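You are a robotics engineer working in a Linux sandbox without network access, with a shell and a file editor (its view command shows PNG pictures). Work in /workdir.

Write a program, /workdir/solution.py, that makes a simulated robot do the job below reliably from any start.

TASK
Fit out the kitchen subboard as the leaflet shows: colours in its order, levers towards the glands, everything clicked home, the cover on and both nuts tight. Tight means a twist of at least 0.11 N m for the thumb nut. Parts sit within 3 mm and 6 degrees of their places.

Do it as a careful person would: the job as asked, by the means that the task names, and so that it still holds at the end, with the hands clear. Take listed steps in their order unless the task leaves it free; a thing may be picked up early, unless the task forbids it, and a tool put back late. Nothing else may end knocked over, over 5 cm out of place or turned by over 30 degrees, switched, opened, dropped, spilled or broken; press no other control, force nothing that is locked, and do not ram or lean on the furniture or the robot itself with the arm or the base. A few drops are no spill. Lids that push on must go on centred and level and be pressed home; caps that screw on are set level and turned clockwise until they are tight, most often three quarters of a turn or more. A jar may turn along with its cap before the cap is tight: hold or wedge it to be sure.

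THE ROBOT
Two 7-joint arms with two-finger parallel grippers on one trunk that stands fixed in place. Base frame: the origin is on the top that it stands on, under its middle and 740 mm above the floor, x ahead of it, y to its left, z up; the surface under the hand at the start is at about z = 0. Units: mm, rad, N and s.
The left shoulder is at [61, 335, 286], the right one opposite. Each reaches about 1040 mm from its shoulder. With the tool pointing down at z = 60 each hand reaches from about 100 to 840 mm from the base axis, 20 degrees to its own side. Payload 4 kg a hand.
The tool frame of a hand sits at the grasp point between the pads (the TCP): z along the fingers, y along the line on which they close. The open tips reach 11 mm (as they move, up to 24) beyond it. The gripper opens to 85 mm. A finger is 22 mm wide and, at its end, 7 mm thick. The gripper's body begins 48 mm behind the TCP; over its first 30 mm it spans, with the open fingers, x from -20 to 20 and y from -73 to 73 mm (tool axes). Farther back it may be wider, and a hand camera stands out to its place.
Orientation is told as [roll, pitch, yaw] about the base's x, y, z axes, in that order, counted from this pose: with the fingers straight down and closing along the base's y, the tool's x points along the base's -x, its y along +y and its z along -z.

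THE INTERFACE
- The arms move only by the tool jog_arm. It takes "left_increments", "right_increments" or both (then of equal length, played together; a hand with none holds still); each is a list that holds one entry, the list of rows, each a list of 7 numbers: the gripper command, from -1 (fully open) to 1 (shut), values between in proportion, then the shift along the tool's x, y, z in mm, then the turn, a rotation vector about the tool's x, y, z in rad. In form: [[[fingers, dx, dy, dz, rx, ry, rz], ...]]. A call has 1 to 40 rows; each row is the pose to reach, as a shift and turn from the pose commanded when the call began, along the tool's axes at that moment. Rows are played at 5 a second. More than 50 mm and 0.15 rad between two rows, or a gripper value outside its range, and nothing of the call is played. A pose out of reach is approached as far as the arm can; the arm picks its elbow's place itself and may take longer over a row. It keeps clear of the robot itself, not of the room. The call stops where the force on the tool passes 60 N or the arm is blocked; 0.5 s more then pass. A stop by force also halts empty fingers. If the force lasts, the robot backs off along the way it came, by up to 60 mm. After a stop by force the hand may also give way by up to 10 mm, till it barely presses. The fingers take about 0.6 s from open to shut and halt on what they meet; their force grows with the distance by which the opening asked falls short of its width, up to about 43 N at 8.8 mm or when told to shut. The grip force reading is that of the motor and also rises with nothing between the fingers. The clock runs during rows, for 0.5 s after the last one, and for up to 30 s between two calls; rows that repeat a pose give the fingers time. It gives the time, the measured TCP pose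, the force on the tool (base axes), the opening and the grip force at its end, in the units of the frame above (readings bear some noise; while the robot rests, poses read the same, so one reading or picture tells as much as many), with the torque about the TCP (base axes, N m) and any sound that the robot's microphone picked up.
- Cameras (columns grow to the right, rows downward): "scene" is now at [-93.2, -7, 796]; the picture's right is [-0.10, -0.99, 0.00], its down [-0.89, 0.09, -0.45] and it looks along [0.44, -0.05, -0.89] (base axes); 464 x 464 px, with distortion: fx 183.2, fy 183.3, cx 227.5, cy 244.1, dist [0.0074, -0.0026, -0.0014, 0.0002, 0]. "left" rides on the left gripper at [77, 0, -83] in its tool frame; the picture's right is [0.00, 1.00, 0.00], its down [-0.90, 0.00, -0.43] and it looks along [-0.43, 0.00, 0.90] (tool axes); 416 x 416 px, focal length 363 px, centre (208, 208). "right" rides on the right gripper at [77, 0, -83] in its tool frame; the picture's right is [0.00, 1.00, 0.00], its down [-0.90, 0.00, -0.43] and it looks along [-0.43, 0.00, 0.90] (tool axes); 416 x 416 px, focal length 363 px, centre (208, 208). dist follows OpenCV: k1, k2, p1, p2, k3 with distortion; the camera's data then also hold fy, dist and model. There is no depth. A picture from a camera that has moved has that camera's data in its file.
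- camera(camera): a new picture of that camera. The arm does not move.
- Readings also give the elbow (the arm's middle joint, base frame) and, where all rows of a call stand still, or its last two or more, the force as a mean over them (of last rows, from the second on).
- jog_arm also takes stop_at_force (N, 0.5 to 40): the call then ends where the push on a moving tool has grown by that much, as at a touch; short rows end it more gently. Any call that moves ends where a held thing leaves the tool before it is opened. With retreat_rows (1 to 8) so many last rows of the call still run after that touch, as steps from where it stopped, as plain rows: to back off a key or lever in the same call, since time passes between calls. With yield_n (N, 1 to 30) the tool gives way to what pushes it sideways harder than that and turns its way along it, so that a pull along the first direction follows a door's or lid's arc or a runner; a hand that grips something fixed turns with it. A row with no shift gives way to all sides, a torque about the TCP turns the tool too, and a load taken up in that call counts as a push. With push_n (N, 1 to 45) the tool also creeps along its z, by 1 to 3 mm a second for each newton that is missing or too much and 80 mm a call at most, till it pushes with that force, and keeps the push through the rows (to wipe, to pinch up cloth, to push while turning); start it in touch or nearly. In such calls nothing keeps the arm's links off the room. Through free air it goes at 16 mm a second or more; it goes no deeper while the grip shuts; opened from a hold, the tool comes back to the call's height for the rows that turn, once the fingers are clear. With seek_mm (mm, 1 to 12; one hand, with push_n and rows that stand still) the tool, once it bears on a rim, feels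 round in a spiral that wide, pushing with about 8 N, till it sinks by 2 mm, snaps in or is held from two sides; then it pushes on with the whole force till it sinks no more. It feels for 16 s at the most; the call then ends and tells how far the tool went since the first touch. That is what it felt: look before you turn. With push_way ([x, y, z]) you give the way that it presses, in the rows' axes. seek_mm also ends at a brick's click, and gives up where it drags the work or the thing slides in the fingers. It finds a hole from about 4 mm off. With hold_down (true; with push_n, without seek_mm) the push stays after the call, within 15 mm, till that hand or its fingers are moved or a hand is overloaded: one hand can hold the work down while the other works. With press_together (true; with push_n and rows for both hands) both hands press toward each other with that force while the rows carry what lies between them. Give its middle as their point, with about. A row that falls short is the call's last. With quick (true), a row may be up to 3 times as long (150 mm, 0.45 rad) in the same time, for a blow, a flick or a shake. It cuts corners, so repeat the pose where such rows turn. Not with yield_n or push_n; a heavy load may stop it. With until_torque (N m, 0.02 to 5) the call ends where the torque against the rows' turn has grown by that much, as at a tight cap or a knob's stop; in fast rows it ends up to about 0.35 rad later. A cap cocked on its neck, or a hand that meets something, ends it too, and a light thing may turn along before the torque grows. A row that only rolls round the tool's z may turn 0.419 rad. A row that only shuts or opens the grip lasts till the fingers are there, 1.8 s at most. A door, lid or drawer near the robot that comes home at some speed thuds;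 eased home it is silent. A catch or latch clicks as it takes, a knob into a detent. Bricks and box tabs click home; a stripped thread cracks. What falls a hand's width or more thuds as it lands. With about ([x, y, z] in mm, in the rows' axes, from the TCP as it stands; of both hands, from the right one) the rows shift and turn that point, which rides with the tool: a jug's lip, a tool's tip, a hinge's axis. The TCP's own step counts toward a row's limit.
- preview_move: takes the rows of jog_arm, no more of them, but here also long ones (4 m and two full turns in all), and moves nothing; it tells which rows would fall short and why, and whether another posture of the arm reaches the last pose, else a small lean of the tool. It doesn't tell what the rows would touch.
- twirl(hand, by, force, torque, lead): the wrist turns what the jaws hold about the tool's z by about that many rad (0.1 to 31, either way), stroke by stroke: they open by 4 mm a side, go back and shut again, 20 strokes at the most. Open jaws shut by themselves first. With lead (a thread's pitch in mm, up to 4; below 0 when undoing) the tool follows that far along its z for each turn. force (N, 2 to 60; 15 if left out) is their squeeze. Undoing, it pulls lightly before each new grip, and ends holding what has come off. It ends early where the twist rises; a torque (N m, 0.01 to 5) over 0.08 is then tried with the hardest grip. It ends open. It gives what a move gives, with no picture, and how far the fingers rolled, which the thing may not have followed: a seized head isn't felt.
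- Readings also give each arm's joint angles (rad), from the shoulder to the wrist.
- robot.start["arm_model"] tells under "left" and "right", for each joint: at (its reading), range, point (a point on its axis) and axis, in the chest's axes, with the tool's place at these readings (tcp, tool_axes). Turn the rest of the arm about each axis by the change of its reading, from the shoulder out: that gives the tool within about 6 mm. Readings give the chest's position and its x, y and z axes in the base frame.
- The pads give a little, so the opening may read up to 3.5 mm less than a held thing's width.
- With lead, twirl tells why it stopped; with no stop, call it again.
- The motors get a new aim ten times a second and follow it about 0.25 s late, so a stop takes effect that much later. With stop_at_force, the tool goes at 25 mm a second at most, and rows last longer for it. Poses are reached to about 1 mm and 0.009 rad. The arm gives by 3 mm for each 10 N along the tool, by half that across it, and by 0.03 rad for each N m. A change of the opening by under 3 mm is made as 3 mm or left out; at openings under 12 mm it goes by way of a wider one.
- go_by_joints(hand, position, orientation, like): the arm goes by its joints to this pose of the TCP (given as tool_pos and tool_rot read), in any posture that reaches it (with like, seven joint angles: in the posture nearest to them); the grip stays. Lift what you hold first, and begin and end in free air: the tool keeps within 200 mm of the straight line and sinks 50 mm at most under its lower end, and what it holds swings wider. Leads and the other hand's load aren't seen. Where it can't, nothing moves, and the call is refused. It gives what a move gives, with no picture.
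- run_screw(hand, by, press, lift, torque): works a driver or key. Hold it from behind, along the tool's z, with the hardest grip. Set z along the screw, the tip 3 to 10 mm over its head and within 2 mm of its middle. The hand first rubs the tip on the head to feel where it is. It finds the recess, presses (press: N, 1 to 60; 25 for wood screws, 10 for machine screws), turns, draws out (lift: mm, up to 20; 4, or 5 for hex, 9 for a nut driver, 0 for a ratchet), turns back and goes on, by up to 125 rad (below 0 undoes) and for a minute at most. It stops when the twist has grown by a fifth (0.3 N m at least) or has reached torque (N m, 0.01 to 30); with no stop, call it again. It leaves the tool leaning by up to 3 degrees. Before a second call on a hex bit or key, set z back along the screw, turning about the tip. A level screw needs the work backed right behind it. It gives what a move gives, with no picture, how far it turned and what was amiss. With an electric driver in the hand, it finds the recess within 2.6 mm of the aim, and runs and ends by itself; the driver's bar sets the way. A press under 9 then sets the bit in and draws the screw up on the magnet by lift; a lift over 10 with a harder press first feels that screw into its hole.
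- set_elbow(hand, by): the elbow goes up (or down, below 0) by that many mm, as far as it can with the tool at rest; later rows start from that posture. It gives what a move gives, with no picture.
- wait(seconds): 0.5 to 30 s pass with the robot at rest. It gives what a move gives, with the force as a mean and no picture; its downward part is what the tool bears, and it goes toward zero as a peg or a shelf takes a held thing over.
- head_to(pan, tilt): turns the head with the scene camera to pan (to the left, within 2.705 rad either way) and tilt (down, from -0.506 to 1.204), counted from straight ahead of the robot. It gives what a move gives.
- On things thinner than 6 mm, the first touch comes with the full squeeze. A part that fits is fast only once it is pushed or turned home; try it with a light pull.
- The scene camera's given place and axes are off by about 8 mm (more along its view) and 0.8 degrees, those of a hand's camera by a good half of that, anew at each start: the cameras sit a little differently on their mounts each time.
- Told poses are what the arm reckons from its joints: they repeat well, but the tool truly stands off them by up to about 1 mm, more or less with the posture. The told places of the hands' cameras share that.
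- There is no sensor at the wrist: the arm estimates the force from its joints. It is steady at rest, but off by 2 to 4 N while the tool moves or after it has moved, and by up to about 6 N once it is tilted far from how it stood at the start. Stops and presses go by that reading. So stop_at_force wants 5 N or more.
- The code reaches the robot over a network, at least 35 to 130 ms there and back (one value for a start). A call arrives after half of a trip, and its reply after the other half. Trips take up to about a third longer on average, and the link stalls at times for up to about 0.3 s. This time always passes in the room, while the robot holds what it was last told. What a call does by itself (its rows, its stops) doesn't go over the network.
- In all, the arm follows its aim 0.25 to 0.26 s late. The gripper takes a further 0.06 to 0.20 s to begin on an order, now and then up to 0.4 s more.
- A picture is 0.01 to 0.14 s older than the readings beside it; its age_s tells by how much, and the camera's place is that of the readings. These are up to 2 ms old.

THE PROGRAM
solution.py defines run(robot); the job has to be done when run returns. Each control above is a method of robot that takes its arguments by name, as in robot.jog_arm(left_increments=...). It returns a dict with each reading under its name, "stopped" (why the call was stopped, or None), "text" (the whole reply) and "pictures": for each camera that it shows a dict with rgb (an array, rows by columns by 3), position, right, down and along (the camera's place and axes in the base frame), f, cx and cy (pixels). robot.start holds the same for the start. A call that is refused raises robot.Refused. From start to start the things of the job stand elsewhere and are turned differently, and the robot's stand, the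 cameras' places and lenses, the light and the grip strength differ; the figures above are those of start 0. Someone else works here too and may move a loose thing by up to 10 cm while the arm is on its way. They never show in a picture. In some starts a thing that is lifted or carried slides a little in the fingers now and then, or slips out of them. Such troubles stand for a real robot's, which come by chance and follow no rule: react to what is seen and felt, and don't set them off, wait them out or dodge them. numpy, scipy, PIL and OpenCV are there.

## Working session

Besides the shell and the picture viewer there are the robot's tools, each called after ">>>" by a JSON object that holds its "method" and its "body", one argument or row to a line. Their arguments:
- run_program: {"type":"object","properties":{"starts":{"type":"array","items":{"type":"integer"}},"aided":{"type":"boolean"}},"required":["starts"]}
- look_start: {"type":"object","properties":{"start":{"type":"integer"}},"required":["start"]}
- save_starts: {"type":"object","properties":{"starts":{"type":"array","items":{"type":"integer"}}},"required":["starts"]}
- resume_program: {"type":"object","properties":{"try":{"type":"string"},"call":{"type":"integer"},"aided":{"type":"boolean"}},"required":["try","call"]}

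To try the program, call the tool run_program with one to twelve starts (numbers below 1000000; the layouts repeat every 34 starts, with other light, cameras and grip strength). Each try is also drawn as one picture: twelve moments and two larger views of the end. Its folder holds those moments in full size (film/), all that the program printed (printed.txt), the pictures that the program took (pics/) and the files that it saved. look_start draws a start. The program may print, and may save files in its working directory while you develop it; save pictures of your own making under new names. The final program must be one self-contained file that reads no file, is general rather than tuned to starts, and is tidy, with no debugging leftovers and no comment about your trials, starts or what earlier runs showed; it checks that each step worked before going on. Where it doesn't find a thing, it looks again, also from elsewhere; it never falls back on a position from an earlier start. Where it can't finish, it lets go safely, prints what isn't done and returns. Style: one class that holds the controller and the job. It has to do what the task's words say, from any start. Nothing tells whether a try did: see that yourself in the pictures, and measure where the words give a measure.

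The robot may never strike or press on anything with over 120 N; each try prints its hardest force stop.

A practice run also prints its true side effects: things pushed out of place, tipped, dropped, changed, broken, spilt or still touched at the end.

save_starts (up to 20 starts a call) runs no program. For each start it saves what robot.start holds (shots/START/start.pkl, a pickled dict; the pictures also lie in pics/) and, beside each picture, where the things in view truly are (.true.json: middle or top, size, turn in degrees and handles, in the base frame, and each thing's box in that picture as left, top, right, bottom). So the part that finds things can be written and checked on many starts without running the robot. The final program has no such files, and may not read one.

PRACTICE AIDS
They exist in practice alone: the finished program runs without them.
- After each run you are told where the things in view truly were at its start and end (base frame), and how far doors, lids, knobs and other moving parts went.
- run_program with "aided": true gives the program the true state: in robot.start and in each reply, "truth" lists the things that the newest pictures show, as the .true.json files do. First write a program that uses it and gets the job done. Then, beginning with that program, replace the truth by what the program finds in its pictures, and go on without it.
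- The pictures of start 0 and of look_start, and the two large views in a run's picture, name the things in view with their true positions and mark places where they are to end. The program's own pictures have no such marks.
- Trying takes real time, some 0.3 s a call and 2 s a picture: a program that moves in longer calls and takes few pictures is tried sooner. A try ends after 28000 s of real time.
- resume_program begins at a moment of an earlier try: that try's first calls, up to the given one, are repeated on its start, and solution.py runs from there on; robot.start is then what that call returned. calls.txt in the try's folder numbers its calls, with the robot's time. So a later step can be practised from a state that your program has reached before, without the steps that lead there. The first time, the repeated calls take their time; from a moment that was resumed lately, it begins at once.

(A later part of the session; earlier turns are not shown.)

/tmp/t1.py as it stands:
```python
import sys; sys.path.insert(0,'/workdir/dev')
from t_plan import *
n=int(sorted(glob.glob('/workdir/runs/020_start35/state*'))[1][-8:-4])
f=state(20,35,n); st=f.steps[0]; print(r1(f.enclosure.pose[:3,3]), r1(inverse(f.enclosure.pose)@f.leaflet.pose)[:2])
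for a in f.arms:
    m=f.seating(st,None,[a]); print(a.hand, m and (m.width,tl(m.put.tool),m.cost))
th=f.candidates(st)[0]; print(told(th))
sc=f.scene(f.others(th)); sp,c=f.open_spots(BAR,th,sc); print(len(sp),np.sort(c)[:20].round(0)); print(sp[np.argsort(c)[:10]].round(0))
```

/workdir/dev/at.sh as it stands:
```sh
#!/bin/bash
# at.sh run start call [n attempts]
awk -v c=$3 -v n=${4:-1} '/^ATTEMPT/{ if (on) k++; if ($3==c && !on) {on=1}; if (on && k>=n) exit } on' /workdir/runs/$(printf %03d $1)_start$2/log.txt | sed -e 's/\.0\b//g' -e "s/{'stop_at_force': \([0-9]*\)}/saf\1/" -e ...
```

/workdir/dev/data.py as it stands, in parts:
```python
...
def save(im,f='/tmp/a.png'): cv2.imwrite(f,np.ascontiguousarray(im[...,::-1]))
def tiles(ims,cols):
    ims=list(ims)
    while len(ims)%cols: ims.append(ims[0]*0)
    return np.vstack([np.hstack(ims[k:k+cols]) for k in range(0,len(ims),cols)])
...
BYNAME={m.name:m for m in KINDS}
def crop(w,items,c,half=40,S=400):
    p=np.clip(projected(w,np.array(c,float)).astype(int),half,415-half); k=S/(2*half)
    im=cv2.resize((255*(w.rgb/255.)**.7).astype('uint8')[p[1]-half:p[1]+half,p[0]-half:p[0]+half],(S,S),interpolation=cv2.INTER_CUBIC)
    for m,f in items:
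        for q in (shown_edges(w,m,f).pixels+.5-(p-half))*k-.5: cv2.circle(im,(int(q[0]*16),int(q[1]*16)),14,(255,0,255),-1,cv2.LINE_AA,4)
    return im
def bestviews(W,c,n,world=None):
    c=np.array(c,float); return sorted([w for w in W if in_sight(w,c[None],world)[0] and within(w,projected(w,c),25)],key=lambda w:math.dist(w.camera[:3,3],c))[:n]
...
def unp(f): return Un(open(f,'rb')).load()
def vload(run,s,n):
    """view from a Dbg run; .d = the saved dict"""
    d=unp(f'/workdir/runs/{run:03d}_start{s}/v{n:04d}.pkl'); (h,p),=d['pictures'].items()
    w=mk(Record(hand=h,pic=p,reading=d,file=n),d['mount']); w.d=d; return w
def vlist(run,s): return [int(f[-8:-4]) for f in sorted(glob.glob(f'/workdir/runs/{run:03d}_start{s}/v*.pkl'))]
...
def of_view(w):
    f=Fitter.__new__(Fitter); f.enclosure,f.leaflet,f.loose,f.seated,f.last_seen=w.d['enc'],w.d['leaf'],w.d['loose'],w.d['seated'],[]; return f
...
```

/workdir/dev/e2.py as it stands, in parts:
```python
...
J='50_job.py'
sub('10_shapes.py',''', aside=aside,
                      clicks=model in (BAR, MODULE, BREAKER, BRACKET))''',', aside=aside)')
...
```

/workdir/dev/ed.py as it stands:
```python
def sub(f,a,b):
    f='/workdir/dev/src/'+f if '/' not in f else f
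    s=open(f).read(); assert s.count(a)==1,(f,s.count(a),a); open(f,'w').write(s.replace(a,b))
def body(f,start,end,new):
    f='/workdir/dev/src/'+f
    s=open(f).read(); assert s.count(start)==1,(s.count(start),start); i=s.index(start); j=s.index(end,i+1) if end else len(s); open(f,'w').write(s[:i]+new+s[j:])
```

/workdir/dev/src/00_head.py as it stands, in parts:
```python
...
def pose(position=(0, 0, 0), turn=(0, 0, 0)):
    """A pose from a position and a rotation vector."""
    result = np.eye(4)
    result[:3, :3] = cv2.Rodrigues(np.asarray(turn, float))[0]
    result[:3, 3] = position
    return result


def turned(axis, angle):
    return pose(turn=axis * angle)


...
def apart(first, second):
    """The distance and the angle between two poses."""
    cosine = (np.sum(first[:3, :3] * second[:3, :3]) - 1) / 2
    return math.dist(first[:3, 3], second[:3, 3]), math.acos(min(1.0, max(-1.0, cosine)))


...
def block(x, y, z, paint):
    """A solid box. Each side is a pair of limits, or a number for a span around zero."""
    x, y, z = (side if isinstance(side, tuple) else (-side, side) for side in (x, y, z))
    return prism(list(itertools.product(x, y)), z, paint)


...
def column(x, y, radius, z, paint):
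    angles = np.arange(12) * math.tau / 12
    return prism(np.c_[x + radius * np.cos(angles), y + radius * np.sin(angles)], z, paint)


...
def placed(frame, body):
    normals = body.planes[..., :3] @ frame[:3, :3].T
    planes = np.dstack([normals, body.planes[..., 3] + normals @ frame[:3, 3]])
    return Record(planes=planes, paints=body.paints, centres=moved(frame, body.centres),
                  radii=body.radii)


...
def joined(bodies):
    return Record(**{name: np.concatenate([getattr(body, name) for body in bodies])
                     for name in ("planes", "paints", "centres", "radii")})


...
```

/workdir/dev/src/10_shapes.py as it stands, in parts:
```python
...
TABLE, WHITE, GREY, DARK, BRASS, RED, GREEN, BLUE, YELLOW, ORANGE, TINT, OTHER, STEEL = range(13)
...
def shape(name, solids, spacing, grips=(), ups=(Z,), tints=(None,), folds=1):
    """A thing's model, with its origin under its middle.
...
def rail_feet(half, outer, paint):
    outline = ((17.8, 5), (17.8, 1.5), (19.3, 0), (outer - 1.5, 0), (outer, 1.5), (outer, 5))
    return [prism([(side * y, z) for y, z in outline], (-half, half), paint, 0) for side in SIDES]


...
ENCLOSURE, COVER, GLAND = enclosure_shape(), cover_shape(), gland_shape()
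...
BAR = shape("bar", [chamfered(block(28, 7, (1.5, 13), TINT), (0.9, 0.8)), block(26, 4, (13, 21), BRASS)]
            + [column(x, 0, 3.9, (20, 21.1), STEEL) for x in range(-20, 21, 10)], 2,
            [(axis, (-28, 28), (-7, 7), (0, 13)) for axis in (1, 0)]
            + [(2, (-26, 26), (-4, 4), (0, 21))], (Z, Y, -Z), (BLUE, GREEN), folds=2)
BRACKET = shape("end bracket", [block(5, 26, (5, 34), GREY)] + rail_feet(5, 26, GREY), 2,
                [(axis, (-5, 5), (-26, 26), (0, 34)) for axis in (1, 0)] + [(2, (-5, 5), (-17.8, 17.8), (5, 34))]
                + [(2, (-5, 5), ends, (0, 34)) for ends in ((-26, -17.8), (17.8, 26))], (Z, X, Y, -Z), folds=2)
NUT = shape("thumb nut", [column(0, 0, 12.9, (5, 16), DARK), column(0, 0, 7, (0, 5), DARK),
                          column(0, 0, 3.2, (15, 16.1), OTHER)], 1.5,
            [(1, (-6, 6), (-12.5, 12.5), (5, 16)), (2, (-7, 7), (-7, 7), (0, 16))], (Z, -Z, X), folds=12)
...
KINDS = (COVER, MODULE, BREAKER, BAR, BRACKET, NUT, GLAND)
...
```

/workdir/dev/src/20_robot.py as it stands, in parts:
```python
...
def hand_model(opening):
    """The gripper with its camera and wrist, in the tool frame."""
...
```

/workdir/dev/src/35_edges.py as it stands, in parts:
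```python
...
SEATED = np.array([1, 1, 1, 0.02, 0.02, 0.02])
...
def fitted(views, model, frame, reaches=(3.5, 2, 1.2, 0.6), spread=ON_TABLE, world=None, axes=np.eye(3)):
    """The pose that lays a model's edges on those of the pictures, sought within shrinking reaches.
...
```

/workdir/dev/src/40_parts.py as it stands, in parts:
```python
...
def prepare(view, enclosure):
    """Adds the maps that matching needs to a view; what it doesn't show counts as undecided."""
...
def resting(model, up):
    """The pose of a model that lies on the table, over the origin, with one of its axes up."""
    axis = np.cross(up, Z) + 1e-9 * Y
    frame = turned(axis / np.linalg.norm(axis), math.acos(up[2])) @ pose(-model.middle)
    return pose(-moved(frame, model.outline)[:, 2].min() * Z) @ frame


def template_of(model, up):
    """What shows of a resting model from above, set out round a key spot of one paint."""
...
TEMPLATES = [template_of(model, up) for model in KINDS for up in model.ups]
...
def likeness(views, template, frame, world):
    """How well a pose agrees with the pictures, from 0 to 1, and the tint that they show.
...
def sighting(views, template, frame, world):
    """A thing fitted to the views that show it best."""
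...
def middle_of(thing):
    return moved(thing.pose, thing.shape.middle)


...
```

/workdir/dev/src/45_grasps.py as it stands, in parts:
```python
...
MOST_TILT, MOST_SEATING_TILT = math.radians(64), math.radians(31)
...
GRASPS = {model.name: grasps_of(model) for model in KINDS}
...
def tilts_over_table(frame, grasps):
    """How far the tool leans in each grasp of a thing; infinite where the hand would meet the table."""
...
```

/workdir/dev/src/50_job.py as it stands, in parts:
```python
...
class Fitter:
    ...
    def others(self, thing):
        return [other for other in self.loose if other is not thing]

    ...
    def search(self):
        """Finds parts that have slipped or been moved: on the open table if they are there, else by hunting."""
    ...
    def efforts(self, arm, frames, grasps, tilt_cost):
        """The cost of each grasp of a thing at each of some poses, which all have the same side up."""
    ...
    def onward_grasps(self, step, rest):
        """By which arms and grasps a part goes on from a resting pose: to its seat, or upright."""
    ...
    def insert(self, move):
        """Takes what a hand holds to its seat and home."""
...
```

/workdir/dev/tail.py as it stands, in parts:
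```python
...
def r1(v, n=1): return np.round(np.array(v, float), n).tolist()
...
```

```bash
cd /workdir/dev; export OMP_NUM_THREADS=1; cat >> /tmp/t1.py <<'E'
for up in BAR.ups[:2]:
    rests=[turned(Z,k*math.tau/12)@resting(BAR,up) for k in range(12)]
    frames=np.array([pose(s)@r for s in sp for r in rests]); lying=pose(-2*Z)@frames
    on=f.onward_grasps(st,rests[0]); print('up',up,[(a.hand,g.widths,g.costs) for a,g in on])
    print([np.isfinite(f.efforts(a,lying,g,14)[:,0]).sum() for a,g in on], len(frames), 'z', sp[:,2].min(), sp[:,2].max())
    g=GRASPS['bar']
    for k in (0,len(frames)-1): print(np.isfinite(tilts_over_table(frames[k],g)+tilts_over_table(th.pose,g)).sum(), r1(frames[k][:3,3]))
print(r1(f.enclosure.pose[2,:3],4), th.pose[2])
E
python3 /tmp/t1.py | tail -9; cd ..;  grep -E '^ATTEMPT|^ PICK|TROUBLE|VERIFY|DROP' runs/020_start39/log.txt | grep -A22 'call 515' | cut -c1-140
```

```text
up [0. 0. 1.] [('left', array([14]), array([10.53])), ('right', array([14]), array([12.67]))]
[np.int64(484), np.int64(502)] 1308 z 1.2728663631078547 2.214692077054931
7 [-11.5, 400.3, 1.3]
14 [586.7, -600.8, 2.2]
up [0. 1. 0.] [('left', array([56]), array([16.86])), ('right', array([56]), array([16.86]))]
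[np.int64(0), np.int64(0)] 1308 z 1.2728663631078547 2.214692077054931
1868 [-11.5, 410.8, 8.3]
1868 [592.0, -591.6, 9.2]
[0.0005, 0.0008, 1.0] [-0.    1.    0.    6.86]
ATTEMPT call 515 step 14 yellow breaker t1213 cpu 206
 PICK right yellow breaker@[193.3, 179.4, 37.9] yaw-78 up[0.0, 0.0, 1.0] s0.61 w45 tilt 0>0 cost 10 open 61 SEAT
DROP 525 yellow breaker
TROUBLE the yellow breaker slipped out
ATTEMPT call 532 step 14 yellow breaker t1244 cpu 214
 PICK right yellow breaker@[356.1, 294.4, 37.7] yaw-73 up[0.0, -0.0, 1.0] s0.53 w45 tilt 0>0 cost 12 open 61 SEAT
ATTEMPT call 553 step 15 yellow breaker t1286 cpu 217
 PICK left yellow breaker@[535.9, -315.4, 8.7] yaw73 up[-1.0, -0.0, 0.0] s0.68 w45 tilt 45>45 cost 47 open 61 to [267.0, 200.0, 2.0]
ATTEMPT call 573 step 15 yellow breaker t1334 cpu 220
 PICK right yellow breaker@[267.2, 200.1, 37.7] yaw-150 up[0.0, 0.0, 1.0] s1.00 w45 tilt 0>0 cost 12 open 61 SEAT
ATTEMPT call 595 step 16 end bracket t1380 cpu 223
 PICK left end bracket@[571.8, 270.8, 5.0] yaw112 up[1.0, -0.0, 0.0] s0.55 w29 tilt 8>7 cost 41 open 45 to [299.0, 145.0, 7.0]
ATTEMPT call 612 step 16 end bracket t1429 cpu 231
 PICK left end bracket@[307.1, 160.0, 4.7] yaw-120 up[1.0, 0.0, 0.0] s1.00 w52 tilt 30>60 cost 68 open 68 to [467.0, 280.0, 2.0]
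ATTEMPT call 627 step 16 end bracket t1470 cpu 235
 PICK left end bracket@[467.3, 279.8, 16.5] yaw60 up[0.0, 0.0, 1.0] s1.00 w52 tilt 0>0 cost 19 open 68 SEAT
DROP 640 end bracket
TROUBLE the end bracket slipped out
ATTEMPT call 645 step 16 end bracket t1509 cpu 239
 PICK right end bracket@[441.1, -89.2, 5.0] yaw7 up[1.0, -0.0, 0.0] s0.64 w52 tilt 3>3 cost 44 open 68 to [299.0, 145.0, 7.0]
ATTEMPT call 661 step 16 end bracket t1561 cpu 246
 PICK left end bracket@[307.1, 160.0, 4.7] yaw-120 up[1.0, 0.0, 0.0] s1.00 w52 tilt 30>60 cost 72 open 68 to [467.0, 280.0, 2.0]
ATTEMPT call 679 step 16 end bracket t1611 cpu 251
```

```bash
cd /workdir; W=130 dev/at.sh 20 39 573 | tail -24; echo; W=130 dev/at.sh 20 39 679 | tail -32
```

```text
 truth-est (tool) [0,0.3,0.1] tilt 0 est 0.1
 measure shift [0.12,0.02,0.01] turn [0,0,0] support 0.49
 583 t1356 r jog 7r [-0.1,0,-105.7] -> [260.7,196.3,178.4] F [1,0,-2] w 44.9
 584 t1362 r go_ -> [326.3,-206.2,178.3] F [0,0,-2] w 44.9
 585 picture right
 truth-est (tool) [-0.1,0.6,0.1] tilt 0 est 0.2
 measure shift [0,0,0] turn [0,0,0] support 0.46
 enclosure [-0.2,0.27,0] [0,0,0.02]
 586 t1367 r jog 6r [0.2,0.4,91.8] saf10 -> [327.1,-206.4,86.4] F [-2,-1,0] w 44.9
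 587 picture right
 truth-est (tool) [0.1,-0.1,0.2] tilt 0 est 0.1
 measure shift [0,0,0] turn [0,0,0] support 0.34
 enclosure [-0.15,0.04,0.01] [0,0,0.01]
 settle [2.9,0.5,-0.1] [0,-0.1,-0.1]
 588 t1369 r jog 2r [2.8,-0.4,-0.1] saf10 -> [326.5,-203.6,86.8] F [-1,0,1] w 44.9
 589 t1370 r jog 2r [0,0.2,10.3] saf7 -> [326.7,-203.4,80.4] F [-1,-1,0] w 44.9 STOP
 over [-0.41,-0.11,1.93] [-0.1,0.2,0.3]
 over [-0.01,-0.1,1.93] [-0.1,0.2,0.3]
 590 t1375 r jog 21r [0,0,0] {'push_n': 45} -> [327,-203.8,78.9] F [-8,-4,44] w 44.9 heard=snap
 591 t1376 r jog 2r [0.1,0,-15.2] -> [327,-203.8,79] F [-2,-1,3] w 44.9
 592 t1378 r jog 2r [0,0,0] -> [326.9,-203.8,78.9] F [-1,-1,0] w 52.1
 593 t1379 r jog 4r [0.8,-0.3,-48.1] -> [326.7,-202.7,126.5] F [0,-2,-1] w 52.1
 594 t1380 r jog 2r [0,0,0] -> [326.7,-202.7,126.5] F [0,-2,-1] w 85.2
 595 picture right

 truth-est (tool) [0.4,-0.5,-0.3] tilt 0 est 0
 measure shift [0.22,0,0] turn [0,0,0] support 0.3
 688 t1636 l jog 7r [-0.2,0.3,-105.7] -> [470.2,285.8,150.4] F [-1,1,0] w 52.1
 689 t1638 l go_ -> [387.4,288.7,169.9] F [-1,0,0] w 52.1
 690 t1643 l go_ -> [326.4,-224.7,150] F [0,0,-1] w 52.1
 691 picture left
 truth-est (tool) [-0.1,0.4,-0.7] tilt 0 est 0.3
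 measure shift [0,0,0] turn [0,0,0] support 0.3
 enclosure [0.62,0.2,-0.03] [0,0.01,0.13]
 692 t1648 l jog 6r [-0.3,-0.7,91.2] saf10 -> [327,-223.9,58.5] F [0,-1,1] w 52.1
 693 picture left
 truth-est (tool) [0,0,-1.1] tilt 0 est 0.2
 measure shift [0,0,0] turn [0,0,0] support 0.42
 enclosure [0.35,0.24,0] [0,0,0.07]
 settle [2,0.1,-0.3] [0.2,0.2,0.3]
 694 t1650 l jog 2r [-2.1,0,-0.3] saf10 -> [326.9,-221.2,59.3] F [0,-1,0] w 52.1
 695 t1651 l jog 2r [0.6,-0.1,10.4] saf7 -> [327.3,-221.5,51.7] F [-1,-1,1] w 52.1 STOP
 over [-0.23,0.13,0.83] [-0.2,0,0]
 over [0.16,0.14,0.83] [-0.2,0,0]
 696 t1656 l jog 21r [0,0,0] {'push_n': 45} -> [327.3,-226.2,35.7] F [-10,13,44] w 52.1 heard=snap
 697 t1657 l jog 2r [0,0,-15.6] -> [327.3,-226.1,35.7] F [-5,3,21] w 52.1
 698 t1658 l jog 2r [0,0,-7.3] -> [327.3,-226,35.8] F [-3,-2,8] w 52.1
 699 t1659 l jog 2r [0,0,-2.8] -> [327.3,-226,35.8] F [-2,-4,5] w 52.1
 700 t1661 l jog 2r [0,0,0] -> [326.9,-226,35.8] F [-2,0,-1] w 59.5
 701 t1662 l jog 6r [-4.2,0.7,-90.2] -> [327.7,-217.5,121.7] F [0,0,-1] w 59.5 heard=pop
 702 t1664 l jog 2r [0,0,0] -> [327.7,-217.7,121.1] F [-1,-1,-1] w 85.2
 703 picture left
 704 t1667 l go_ -> [319.4,-191.4,138.5] F [0,-1,1] w 85.2
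 705 picture left
VERIFY 705 end bracket True 1
 706 t1669 l go_ -> [230.9,-78.4,134.4] F [0,0,1] w 85.2
 707 picture left
```

```bash
cd /workdir/dev; export OMP_NUM_THREADS=1; python3 - <<'E'
from data import *
for s,lo,hi in ((39,570,712),(38,800,925)):
    last=None
    for n in vlist(20,s):
        if lo<n<hi:
            d=unp(f'/workdir/runs/020_start{s}/v{n:04d}.pkl')
            y=sorted([tuple(np.int32(t['centre']).tolist()) for t in d.get('truth') or [] if 'yellow' in t['name'] and t['centre'][2]>40])
            if y and y!=last: print(s,n,y); last=y
E
```

```text
39 578 [(327, -181, 45)]
39 585 [(327, -202, 144), (327, -181, 45)]
39 587 [(327, -202, 52), (327, -181, 45)]
39 595 [(327, -199, 45), (327, -181, 45)]
39 703 [(327, -181, 45), (336, -199, 47)]
38 804 [(277, -131, 45)]
38 808 [(277, -131, 45), (377, 250, 114)]
38 817 [(277, -131, 45)]
38 825 [(277, -131, 45), (538, 250, 142)]
38 836 [(277, -131, 45)]
38 845 [(277, -151, 143), (277, -131, 45)]
38 847 [(277, -152, 52), (277, -131, 45)]
38 857 [(277, -149, 45), (277, -131, 45)]
38 909 [(261, -149, 47), (277, -131, 45)]
```

```bash
cd /workdir; grep -h -o 'heard=.*' runs/0{16,18,19,20}_start*/log.txt | sort | uniq -c; grep -H 'heard=.*pop' runs/0{16,18,19,20}_start*/log.txt | cut -c1-150; cat > dev/t_press.py <<'E'
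import re,glob,sys,collections,numpy as np
R=collections.defaultdict(list)
for run in sys.argv[1:]:
  for f in sorted(glob.glob(f'/workdir/runs/{int(run):03d}_start*/log.txt')):
    z=None
    for l in open(f):
        if l.startswith('ATTEMPT'): name=l.split(' t')[0].split()[-1] if 'nut' not in l else 'nut'
        if l.startswith(' PICK'): w=re.search(r' w(\d+) tilt \d+>(\d+)',l).groups()
        m=re.search(r'-> \[([-\d.]+), ([-\d.]+), ([-\d.]+)\] F \[([-\d.]+), ([-\d.]+), ([-\d.]+)\]',l)
        if m:
            v=np.array(m.groups(),float)
            if "'push_n'" in l and not re.search("'push_n': 14",l): R[name,w[0]].append((z-v[2],v[5],'snap' in l,f.split('/')[-2][1:].replace('_start',':')+':'+l.split()[0],w[1]))
            z=v[2]
for k,v in sorted(R.items()):
    d=np.array([x[0] for x in v]); print(k,len(v),'sink median %.1f'%np.median(d),'snap',sum(x[2] for x in v),'| >4:',' '.join(f'{x[3]}={x[0]:.0f}{"" if x[2] else "n"}' for x in v if x[0]>4)[:420])
E
python3 dev/t_press.py 18 19 20
```

```text
      5 heard=pop
    265 heard=snap
     23 heard=thud
runs/016_start2/log.txt:   413 t1015 r jog 2r [0.6, -0.7, 0.1] {'stop_at_force': 10} -> [326.9, -149.3, 87.8] F [-1.0, -2.0, -2.0] w 45.0 heard=pop
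runs/018_start17/log.txt:   525 t1208 l jog 2r [0.0, -0.0, -15.0]  -> [312.3, 132.5, 80.1] F [0.0, 0.0, 4.0] w 45.2 heard=pop
runs/019_start13/log.txt:   327 t761 l jog 2r [2.3, 0.9, 0.3] {'stop_at_force': 10} -> [327.5, 305.0, 87.0] F [-1.0, -1.0, -1.0] w 44.9 heard=pop
runs/020_start38/log.txt:   907 t2267 l jog 5r [-3.4, 0.1, -87.4]  -> [276.6, -166.6, 122.1] F [-1.0, 2.0, 1.0] w 59.5 heard=pop
runs/020_start39/log.txt:   701 t1662 l jog 6r [-4.2, 0.7, -90.2]  -> [327.7, -217.5, 121.7] F [-0.0, -0.0, -1.0] w 59.5 heard=pop
('bar', '14') 40 sink median 3.2 snap 37 | >4: 18:12:142=4 18:2:90=4 18:6:147=4 18:7:105=5 18:7:152=4 19:10:170=5 19:14:123=4 20:38:240=6 20:50:166=4 20:53:271=4
('bracket', '52') 15 sink median 11.6 snap 10 | >4: 18:12:531=12 18:17:579=11n 18:2:570=14 19:10:706=12 19:11:563=14 19:13:776=8 19:14:661=11n 19:18:707=18 19:40:722=10n 19:42:719=11 20:38:903=14 20:39:696=16 20:53:1086=15
('breaker', '45') 165 sink median 1.4 snap 133 | >4: 19:13:351=10n 19:13:359=10n 19:13:368=11n 19:13:377=11n 19:13:385=6n 19:13:393=6n 19:13:547=12n 19:13:577=10n 19:13:586=16n 19:14:541=5 19:15:473=11n 19:15:479=9n 19:15:487=9n 19:15:495=9n 19:15:503=8n 19:18:564=9n 19:18:572=8n 19:18:580=8n 19:18:588=7n 19:18:594=7n 19:18:601=6n 19:40:578=5n 19:40:595=4n 20:37:540=6 20:38:691=12 20:38:750=12n
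('cover', '10') 13 sink median 0.3 snap 0 | >4: 
('gland', '11') 81 sink median 0.0 snap 0 | >4: 
('module', '36') 12 sink median 1.4 snap 12 | >4: 
('module', '45') 23 sink median 1.6 snap 23 | >4: 19:13:264=4 20:37:408=5 20:38:502=4
```

```bash
cd /workdir; cat > solution.py <<'E'
import numpy as np
def run(robot):
    r = robot.start
    h = min(('left', 'right'), key=lambda h: r[h + '_tool_pos'][2])
    def go(zs, g=1, **o):
        r = robot.jog_arm(**{h + '_increments': [[[g, 0, 0, z, 0, 0, 0] for z in zs]]}, **o)
        print(zs if len(zs) < 9 else len(zs), o, r[h + '_tool_pos'], r[h + '_wrist_force'], r[h + '_gripper_width'], r[h + '_grip_force'], r.get('heard'), r['stopped'])
        return r
    print(h, r[h + '_tool_pos'], r[h + '_tool_rot'], r[h + '_grip_force'])
    for d in (6, 9, 12, 15, 18):
        r = go([d / 2, d, d])
        r = go([-0.3 * r[h + '_wrist_force'][2]] * 2)
E
tail -n +690 runs/020_start39/calls.txt | head -8 | cut -c1-150; grep -n -B1 -A4 "^   722 " runs/019_start40/log.txt | cut -c1-150
```

```text
690 1643.1 s go_by_joints
691 1643.2 s camera
692 1648.4 s jog_arm
693 1648.5 s camera
694 1650.0 s jog_arm
695 1651.3 s jog_arm
696 1656.1 s jog_arm
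697 1657.0 s jog_arm
1149-    over [0.2, 0.24, 0.65] [-0.0, -0.1, 0.3]
1150:   722 t1631 r jog 21r [0.0, 0.0, 0.0] {'push_n': 45} -> [327.5, -424.1, 39.0] F [-6.0, 2.0, 44.0] w 52.1
1151-   723 t1632 r jog 2r [-2.2, -0.0, -15.2]  -> [327.5, -424.0, 39.0] F [-3.0, -2.0, 4.0] w 52.1
1152-   724 t1634 r jog 2r [0.0, 0.0, 0.0]  -> [327.6, -424.0, 39.0] F [-0.0, 1.0, 1.0] w 59.7
1153-   725 t1636 r jog 6r [-6.7, -0.0, -88.1]  -> [327.8, -428.5, 126.5] F [0.0, 0.0, -1.0] w 59.7
1154-   726 t1637 r jog 2r [0.0, 0.0, 0.0]  -> [327.8, -428.5, 126.1] F [-0.0, 0.0, -1.0] w 85.1
```

>>> {"method": "resume_program", "body": {
  "try": "019_start40",
  "call": 721,
  "aided": true
}}

```text
start 40: the program ran to its end; ended at 1637 s after 10 calls; force stops 0; side effects: wb stop is still touched; picture: runs/021_start40/film.png
truly, at the start (base frame, mm): cable gland middle [308.0, -459.0, 10.0], turned 138.0 degrees; board cover middle [331.0, -752.0, 23.0], turned 165.0 degrees; red main switch middle [161.0, 138.0, 18.0], turned -126.0 degrees; black safety module middle [415.0, 240.0, 18.0], turned 87.0 degrees; green breaker middle [465.0, -32.0, 38.0], turned -97.0 degrees; green breaker middle [230.0, -57.0, 38.0], turned -85.0 degrees; blue breaker middle [425.0, -136.0, 38.0], turned -111.0 degrees; blue breaker middle [348.0, 27.0, 38.0], turned -88.0 degrees; blue breaker middle [333.0, -81.0, 38.0], turned -93.0 degrees; orange breaker middle [216.0, -97.0, 38.0], turned -88.0 degrees; yellow breaker middle [345.0, 89.0, 38.0], turned -95.0 degrees; yellow breaker middle [229.0, 29.0, 38.0], turned -100.0 degrees; end bracket middle [114.0, -3.0, 5.0], turned 150.0 degrees; blue neutral bar middle [452.0, 45.0, 7.0], turned 95.0 degrees; green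 earth bar middle [578.0, 19.0, 7.0], turned 62.0 degrees; thumb nut middle [173.0, -308.0, 8.0], turned 20.0 degrees
truly, at the end (base frame, mm): cable gland middle [238.0, -363.0, 20.0], turned -90.0 degrees; board cover middle [331.0, -752.0, 23.0], turned 165.0 degrees; red main switch middle [327.0, -210.0, 45.0], turned -90.0 degrees; black safety module middle [327.0, -246.0, 45.0], turned -90.0 degrees; green breaker middle [327.0, -273.0, 45.0], turned -90.0 degrees; green breaker middle [327.0, -291.0, 45.0], turned -90.0 degrees; blue breaker middle [327.0, -309.0, 45.0], turned -90.0 degrees; blue breaker middle [327.0, -327.0, 45.0], turned -90.0 degrees; blue breaker middle [327.0, -345.0, 45.0], turned -90.0 degrees; orange breaker middle [327.0, -363.0, 45.0], turned -90.0 degrees; yellow breaker middle [327.0, -399.0, 45.0], turned -90.0 degrees; yellow breaker middle [327.0, -381.0, 45.0], turned -90.0 degrees; end bracket middle [327.0, -413.0, 24.0], turned 90.0 degrees; blue neutral bar middle [389.0, -258.0, 29.0], turned -90.0 degrees; green earth bar middle [389.0, -342.0, 29.0], turned -90.0 degrees; thumb nut middle [173.0, -308.0, 8.0], turned 20.0 degrees
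right [327.3, -423.5, 48.8] [0.0, -0.133, 1.578] 45.0
[3.0, 6, 6] {} [327.4, -423.5, 48.8] [-2.8, -0.5, 14.6] 52.1 45.0 None None
[-4.38, -4.38] {} [327.3, -423.5, 48.8] [-0.3, 1.0, 3.8] 52.1 45.0 None None
[4.5, 9, 9] {} [327.3, -423.6, 48.7] [-3.3, -0.8, 27.9] 52.1 44.8 None None
[-8.37, -8.37] {} [327.3, -423.6, 48.8] [-0.6, 1.0, 6.6] 52.1 44.7 None None
[6.0, 12, 12] {} [327.4, -423.6, 48.5] [-5.3, -2.8, 35.7] 52.1 44.7 None None
[-10.71, -10.71] {} [327.4, -423.6, 48.6] [-2.4, -1.5, 9.5] 52.1 44.9 None None
[7.5, 15, 15] {} [327.5, -423.4, 45.7] [-5.8, -3.0, 39.6] 52.1 44.8 None None
[-11.88, -11.88] {} [327.4, -423.4, 45.7] [-2.4, -2.0, 9.2] 52.1 44.4 None None
[9.0, 18, 18] {} [327.5, -423.0, 40.6] [-6.4, -3.9, 41.4] 52.1 44.8 None None
[-12.42, -12.42] {} [327.5, -423.0, 40.6] [-1.5, -3.2, 8.5] 52.1 44.1 None None
```

```bash
cd /workdir
cat > dev/t_click.py <<'E'
import re,glob,sys,collections
for run in sys.argv[1:]:
  for f in sorted(glob.glob(f'/workdir/runs/{int(run):03d}_start*/log.txt')):
    R=collections.defaultdict(str)
    for l in open(f):
        if l.startswith('ATTEMPT'): name=l.split(' t')[0].split()[-1] if 'nut' not in l else 'nut'
        if 'snap' in l: R[name]+='L' if "force': 7" in l else 'p' if "n': 14" in l else 'P' if "n': 45" in l else 'X' if ' 7r' in l else '?'
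    print(f.split('/')[-2],dict(R))
E
python3 dev/t_click.py 18 19 20; grep -h -B9 -A3 'heard=pop' runs/018_start17/log.txt runs/019_start13/log.txt | grep -v -E 'truth|measure|enclosure' | cut -c1-140
```

```text
018_start12 {'bar': 'PP', 'module': 'PP', 'breaker': 'PPPPPPPP', 'bracket': 'P'}
018_start17 {'bar': 'PP', 'module': 'PP', 'breaker': 'PPPPPPP?P', 'bracket': 'L'}
018_start2 {'bar': 'PP', 'module': 'PP', 'breaker': 'PPPPPPPP', 'bracket': 'P'}
018_start6 {'bar': 'PP', 'module': 'P'}
018_start7 {'bar': 'PP', 'module': 'PP', 'breaker': 'PPPPPPPP', 'bracket': 'L'}
018_start8 {}
019_start10 {'bar': 'PP', 'module': 'PP', 'breaker': 'PPPPPPPP', 'bracket': 'P'}
019_start11 {'bar': 'PP', 'module': 'PP', 'breaker': 'PPPPPPPP', 'bracket': 'P'}
019_start13 {'bar': 'PP', 'module': 'PP', 'breaker': 'P?PPPPPPP', 'bracket': 'P'}
019_start14 {'bar': 'PP', 'module': 'PP', 'breaker': 'PPPPPPPP', 'bracket': 'L'}
019_start15 {'bar': 'PP', 'module': 'PP', 'breaker': 'PPLPPPPP', 'bracket': 'L'}
019_start18 {'bar': 'PL', 'module': 'PP', 'breaker': 'PPPPPPPP', 'bracket': 'P'}
019_start40 {'bar': 'PP', 'module': 'PP', 'breaker': 'PPPPPPPP', 'bracket': 'L'}
019_start42 {'bar': 'PP', 'module': 'PP', 'breaker': 'PPPPPPPP', 'bracket': 'P'}
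020_start34 {}
020_start35 {}
020_start37 {'bar': 'PP', 'module': 'PP', 'breaker': 'PPPPPPPP'}
020_start38 {'bar': 'PP', 'module': 'PP', 'breaker': 'PPPPPLPP', 'bracket': 'P'}
020_start39 {'bar': 'PP', 'module': 'PP', 'breaker': 'PPPPPPPP', 'bracket': 'P'}
020_start43 {'bar': 'PP'}
020_start50 {'bar': 'PP', 'module': 'PP', 'breaker': 'PPPPPPPP'}
020_start53 {'bar': 'PP', 'module': 'PP', 'breaker': 'LPPPPPPP', 'bracket': 'P'}
    settle [1.6, -0.3, 0.3] [-0.2, 0.3, 0.5]
   521 t1200 l jog 2r [2.0, 0.0, 0.3] {'stop_at_force': 10} -> [312.5, 132.2, 88.3] F [2.0, 1.0, 0.0] w 45.2
    settle [-0.1, 0.8, 0.0] [0.3, 0.0, 0.0]
   522 t1201 l jog 2r [-0.1, -0.5, 0.0] {'stop_at_force': 10} -> [312.3, 132.4, 88.8] F [1.0, 0.0, 0.0] w 45.2
   523 t1202 l jog 2r [-0.0, -0.1, 10.2] {'stop_at_force': 7} -> [312.2, 132.6, 81.5] F [1.0, 1.0, 2.0] w 45.2 stopped=stopped in row 2 (lef
    over [0.1, 0.14, 1.21] [0.1, -0.2, -0.3]
    over [0.51, 0.15, 1.21] [0.1, -0.2, -0.3]
   524 t1207 l jog 21r [0.0, 0.0, 0.0] {'push_n': 45} -> [312.3, 132.4, 80.2] F [-6.0, 6.0, 43.0] w 45.2 heard=snap
   525 t1208 l jog 2r [0.0, -0.0, -15.0]  -> [312.3, 132.5, 80.1] F [0.0, 0.0, 4.0] w 45.2 heard=pop
   526 t1209 l jog 2r [0.0, 0.0, 0.0]  -> [312.6, 132.5, 78.8] F [1.0, 0.0, 1.0] w 51.9 heard=snap
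   527 t1210 l jog 4r [0.2, -0.2, -47.5]  -> [312.4, 132.8, 126.4] F [1.0, 0.0, 1.0] w 51.9
   528 t1212 l jog 2r [0.0, 0.0, 0.0]  -> [312.4, 132.8, 126.3] F [1.0, 0.0, 1.0] w 84.6
--
   325 t760 l jog 6r [0.2, -0.8, 90.4] {'stop_at_force': 10} -> [326.1, 302.3, 88.0] F [-0.0, -1.0, -0.0] w 44.9
   326 picture left
    settle [2.6, -0.8, 0.3] [0.1, -0.2, -0.0]
   327 t761 l jog 2r [2.3, 0.9, 0.3] {'stop_at_force': 10} -> [327.5, 305.0, 87.0] F [-1.0, -1.0, -1.0] w 44.9 heard=pop
    settle [-0.6, 0.3, -0.7] [-0.2, 0.1, -0.0]
   328 t762 l jog 2r [-0.4, -0.5, -0.7] {'stop_at_force': 10} -> [327.3, 304.9, 88.0] F [-1.0, -2.0, -2.0] w 44.9 heard=snap
   329 t764 l jog 2r [-0.2, -0.1, 10.1] {'stop_at_force': 7} -> [327.0, 304.4, 80.9] F [-1.0, -0.0, 1.0] w 44.9 stopped=stopped in row 2 (le
```

```bash
cd /workdir/dev; export OMP_NUM_THREADS=1; cat > /tmp/t2.py <<'E'
import sys; sys.path.insert(0,'/workdir/dev')
from data import *
def low(frame,g):
    tools=frame@g.poses; tilts=np.arccos(np.clip(-tools[:,2,2],-1,1)); lo=np.full(len(tilts),-99.)
    for w in np.unique(g.widths):
        s=np.nonzero((g.widths==w)&(tilts<MOST_TILT))[0]; lo[s]=(tools[s,2,:3]@hand_model(int(w)).sparse.T).min(1)+tools[s,2,3]
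    return lo,np.degrees(tilts)
for m in KINDS:
    g=GRASPS[m.name]
    for up in m.ups[1:]:
        a,ta=low(resting(m,up),g); b,tb=low(pose(2*Z)@resting(m,Z),g); both=np.minimum(a,b); k=np.argsort(-both)[0]
        print(m.name,up,'n>1.1',(both>1.1).sum(),'n>1.6',(both>1.6).sum(),'best',both[k].round(2),g.widths[k],ta[k].round(),tb[k].round(),g.costs[k].round(1))
E
python3 /tmp/t2.py; python3 - <<'E'
import sys; sys.path.insert(0,'/workdir/dev')
from data import *
ws=[vload(20,38,n) for n in vlist(20,38) if 911<n<=921]; print([w.file for w in ws])
f=of_view(ws[0]); gl=[p for p in f.seated if p.shape is GLAND]; ims=[]
for p in gl:
    world=joined([placed(t.pose,t.shape.body) for t in [f.enclosure]+f.seated+f.loose if t is not p]); out=[]
    for w in ws:
        prepare(w,f.enclosure.pose); fr=fitted([w],GLAND,p.pose,(2.5,1.5,1,.6),SEATED,world)
        out.append((round(likeness([w],template_of(GLAND,Z),fr,world)[0],2),r1(apart(fr,p.pose),2)))
        if p is gl[0]: ims.append(crop(w,[(GLAND,fr)],middle_of(p),50,300))
    print(r1(middle_of(p),0),out)
save(tiles(ims,5))
E
```

```text
module [1. 0. 0.] n>1.1 399 n>1.6 397 best 30.05 45 52.0 38.0 35.1
module [-1. -0. -0.] n>1.1 399 n>1.6 397 best 30.05 45 52.0 38.0 35.1
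module [0. 1. 0.] n>1.1 1707 n>1.6 1706 best 54.63 36 60.0 30.0 26.6
module [-0. -1. -0.] n>1.1 1707 n>1.6 1706 best 54.63 36 60.0 30.0 26.6
breaker [1. 0. 0.] n>1.1 178 n>1.6 172 best 12.49 45 45.0 45.0 39.9
breaker [-1. -0. -0.] n>1.1 178 n>1.6 172 best 12.49 45 45.0 45.0 39.9
breaker [0. 1. 0.] n>1.1 1712 n>1.6 1708 best 54.59 18 60.0 30.0 25.5
breaker [-0. -1. -0.] n>1.1 1712 n>1.6 1708 best 54.59 18 60.0 30.0 25.5
bar [0. 1. 0.] n>1.1 14 n>1.6 6 best 2.71 56 60.0 30.0 23.4
bar [-0. -0. -1.] n>1.1 0 n>1.6 0 best -99.0 14 0.0 180.0 7.0
end bracket [1. 0. 0.] n>1.1 94 n>1.6 75 best 4.84 52 45.0 45.0 37.3
end bracket [0. 1. 0.] n>1.1 676 n>1.6 671 best 30.59 10 45.0 45.0 34.9
end bracket [-0. -0. -1.] n>1.1 0 n>1.6 0 best -99.0 52 0.0 180.0 16.2
thumb nut [-0. -0. -1.] n>1.1 0 n>1.6 0 best -99.0 25 0.0 180.0 13.7
thumb nut [1. 0. 0.] n>1.1 108 n>1.6 94 best 6.49 25 30.0 60.0 22.3
gland [0. 1. 0.] n>1.1 32 n>1.6 25 best 5.32 28 60.0 30.0 35.3
gland [1. 0. 0.] n>1.1 282 n>1.6 268 best 13.39 11 30.0 60.0 25.1
[913, 915, 917, 919, 921]
[189.0, 13.0, 20.0] [(0.0, [0.0, 0.0]), (0.0, [0.0, 0.0]), (0.0, [0.99, 0.02]), (0.0, [1.61, 0.02]), (0.0, [0.49, 0.02])]
[189.0, -29.0, 20.0] [(np.float64(0.51), [0.58, 0.0]), (np.float64(0.52), [0.47, 0.0]), (np.float64(0.61), [0.9, 0.01]), (np.float64(0.67), [1.03, 0.01]), (np.float64(0.6), [0.69, 0.02])]
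[189.0, -71.0, 20.0] [(np.float64(0.57), [0.9, 0.0]), (np.float64(0.55), [0.78, 0.0]), (np.float64(0.63), [0.72, 0.02]), (np.float64(0.65), [1.45, 0.01]), (np.float64(0.62), [0.7, 0.02])]
[188.0, -113.0, 20.0] [(np.float64(0.56), [0.49, 0.01]), (np.float64(0.62), [0.58, 0.01]), (0.0, [0.92, 0.01]), (0.0, [1.18, 0.02]), (0.0, [0.0, 0.0])]
```

View /tmp/a.png

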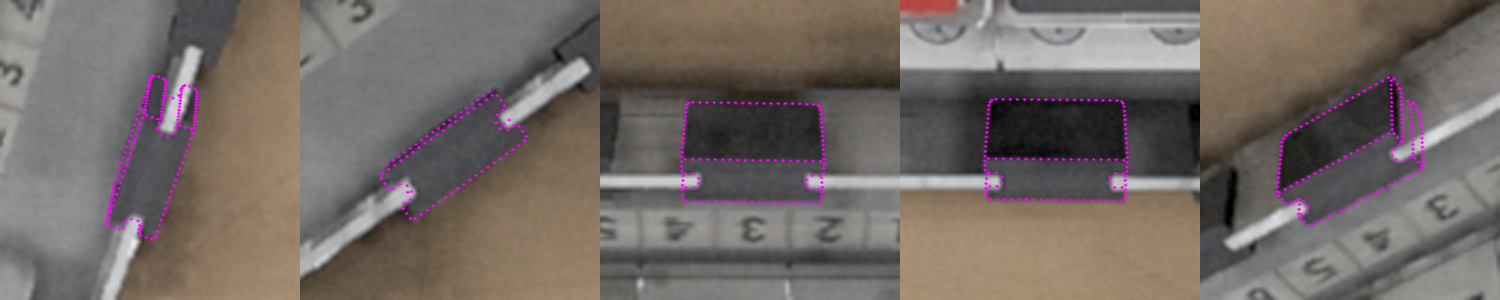

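```bash
cd /workdir/dev; export OMP_NUM_THREADS=1; python3 - <<'E'
from data import *
ims=[]
for s,lo,hi,c,half in [(50,700,715,(-19,-185,17),45),(50,765,782,(387,159,17),45),(37,790,817,(497,31,16),60),(43,275,312,(244,-363,19),45),(39,715,760,(231,-249,53),207)]:
    W=[vload(20,s,n) for n in vlist(20,s) if lo<n<=hi]; W=[w for w in W if not w.d['held']]
    b=bestviews(W,c,2); b=(b+b)[:2]; print(s,[w.file for w in b]); ims+=[crop(w,[],c,half,330) for w in b]
save(tiles([ims[k] for k in (0,2,4,6,8,1,3,5,7,9)],5))
E
```

```text
50 [710, 707]
50 [776, 772]
37 [799, 797]
43 [296, 288]
39 [741, 733]
```

View /tmp/a.png

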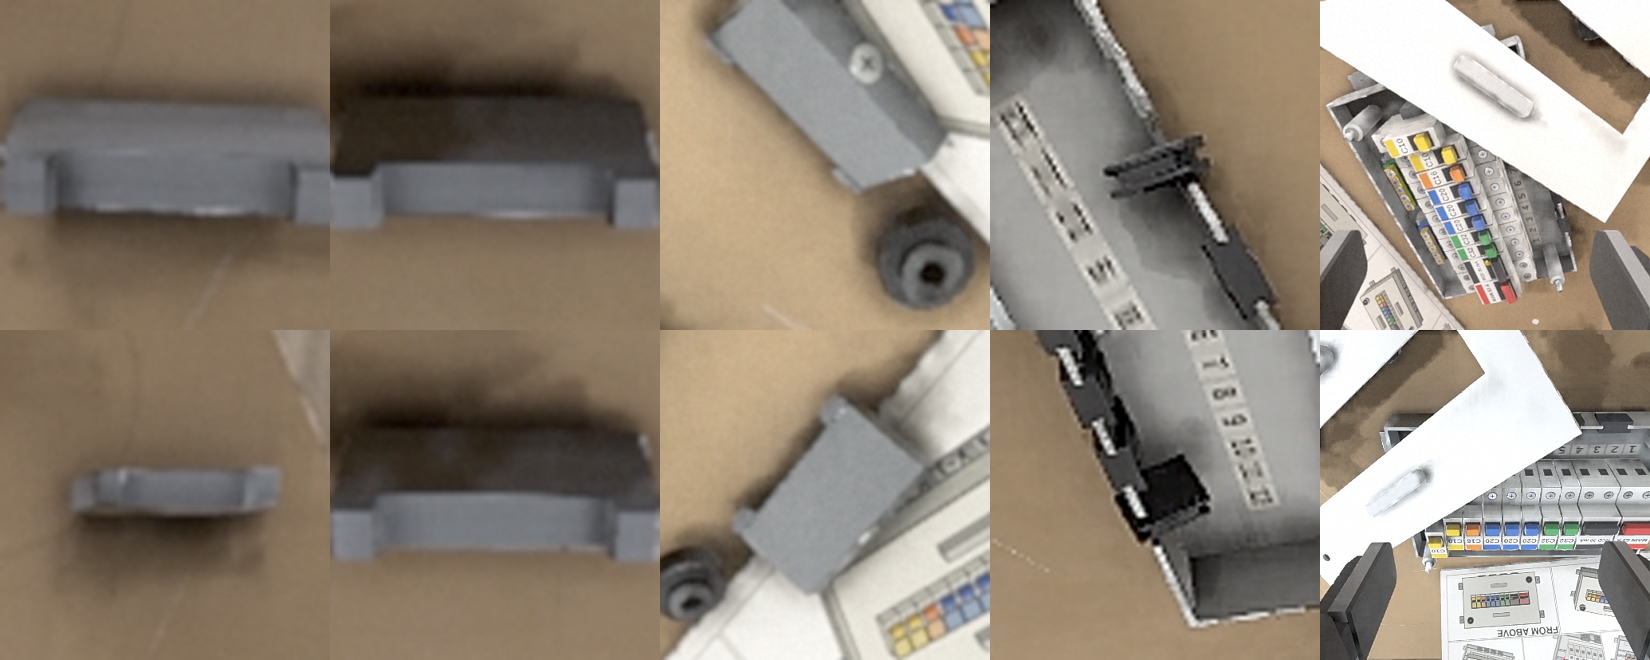

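```bash
cd /workdir/dev; export OMP_NUM_THREADS=1; python3 - <<'E'
from ed import *
sub('10_shapes.py','''BRACKET = shape("end bracket", [block(5, 26, (5, 34), GREY)] + rail_feet(5, 26, GREY), 2,
''','''BRACKET = shape("end bracket",
                [block(5, 26, (5, 34), GREY), column(0, 0, 3.9, (33, 34.1), WHITE)] + rail_feet(5, 26, GREY), 2,
''')
E
cat > t_flip.py <<'E'
from data import *
import re
ims=[]; R={}
for D in sorted(glob.glob('/workdir/runs/01[89]_start*')+glob.glob('/workdir/runs/020_start*')):
    run,s=int(D.split('/')[-1][:3]),int(D.split('start')[1]); want=None
    for l in open(D+'/log.txt'):
        if l.startswith(' PICK'):
            m=re.search(r'(end bracket|thumb nut)@(\[.*?\]).*up\[-?0.0, -?0.0, 1.0\]',l); want=m and (BYNAME[m[1]],np.array(eval(m[2])))
        elif want and 'picture' in l:
            n=int(l.split()[0]); w=vload(run,s,n); f=of_view(w); model,c=want; want=None
            th=min(f.loose,key=lambda t:math.dist(middle_of(t),c)); prepare(w,f.enclosure.pose); world=f.body(f.others(th)); sc=[]
            for up in (Z,-Z):
                T,=[t for t in TEMPLATES if t.model is model and t.frame[2,2]*up[2]>.9]
                fr=th.pose if up[2]>0 else th.pose@pose(model.middle)@turned(Y,math.pi)@pose(-model.middle)
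                g=sighting([w],T,fr,world); sc.append(g.score/T.usual)
            R.setdefault(model.name,[]).append(f'{run}:{s}:{n} {sc[0]:.2f}/{sc[1]:.2f}')
            if model is NUT and len(ims)<6 or model is BRACKET and 6<=len(ims)<12: ims.append(crop(w,[],c,50,200))
for k,v in R.items(): print(k,' | '.join(v))
save(tiles(ims,6))
E
python3 t_flip.py; python3 - <<'E'
import sys; sys.path.insert(0,'/workdir/dev')
from data import *
last=None
for n in vlist(20,37):
    d=unp(f'/workdir/runs/020_start37/v{n:04d}.pkl'); y=[(t['centre'],t['tilt']) for t in d.get('truth') or [] if 'nut' in t['name'] and t['centre'][0]>380]
    if y and y!=last: print(n,y); last=y
E
```

```text
end bracket 18:12:519 0.45/0.39 | 18:17:567 0.35/0.28 | 18:2:557 0.39/0.31 | 19:10:693 0.37/0.30 | 19:11:551 0.47/0.23 | 19:13:764 0.54/0.32 | 19:14:648 0.45/0.34 | 19:18:695 0.48/0.43 | 19:40:708 0.56/0.38 | 19:42:706 0.56/0.40 | 20:38:890 0.51/0.35 | 20:39:631 0.50/0.38 | 20:39:683 0.44/0.32 | 20:50:692 0.55/0.40 | 20:50:710 0.29/0.38 | 20:50:772 0.22/0.36 | 20:50:776 0.25/0.39 | 20:50:845 0.29/0.43 | 20:50:910 0.24/0.37 | 20:50:973 0.26/0.40 | 20:53:960 0.49/0.37 | 20:53:1074 0.44/0.35
thumb nut 18:12:565 0.63/0.37 | 18:12:582 0.56/0.32 | 18:12:608 0.50/0.35 | 18:17:616 0.48/0.30 | 18:17:640 0.51/0.27 | 18:17:655 0.49/0.33 | 18:2:607 0.54/0.30 | 18:2:627 0.54/0.35 | 18:7:629 0.54/0.32 | 18:7:651 0.60/0.33 | 19:10:746 0.47/0.23 | 19:10:768 0.49/0.28 | 19:10:782 0.44/0.13 | 19:11:596 0.56/0.31 | 19:11:621 0.46/0.30 | 19:13:816 0.60/0.36 | 19:13:839 0.53/0.30 | 19:14:693 0.58/0.31 | 19:14:714 0.60/0.36 | 19:15:630 0.56/0.36 | 19:15:655 0.52/0.35 | 19:15:669 0.46/0.33 | 19:18:743 0.50/0.28 | 19:18:768 0.59/0.34 | 19:18:782 0.49/0.16 | 19:40:754 0.58/0.34 | 19:40:779 0.56/0.36 | 19:40:794 0.61/0.37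 | 19:42:757 0.61/0.31 | 19:42:778 0.49/0.19 | 20:53:1182 0.41/0.28 | 20:53:1261 0.24/0.16 | 20:53:1331 0.64/0.22 | 20:53:1370 0.62/0.20 | 20:53:1414 0.62/0.34
```

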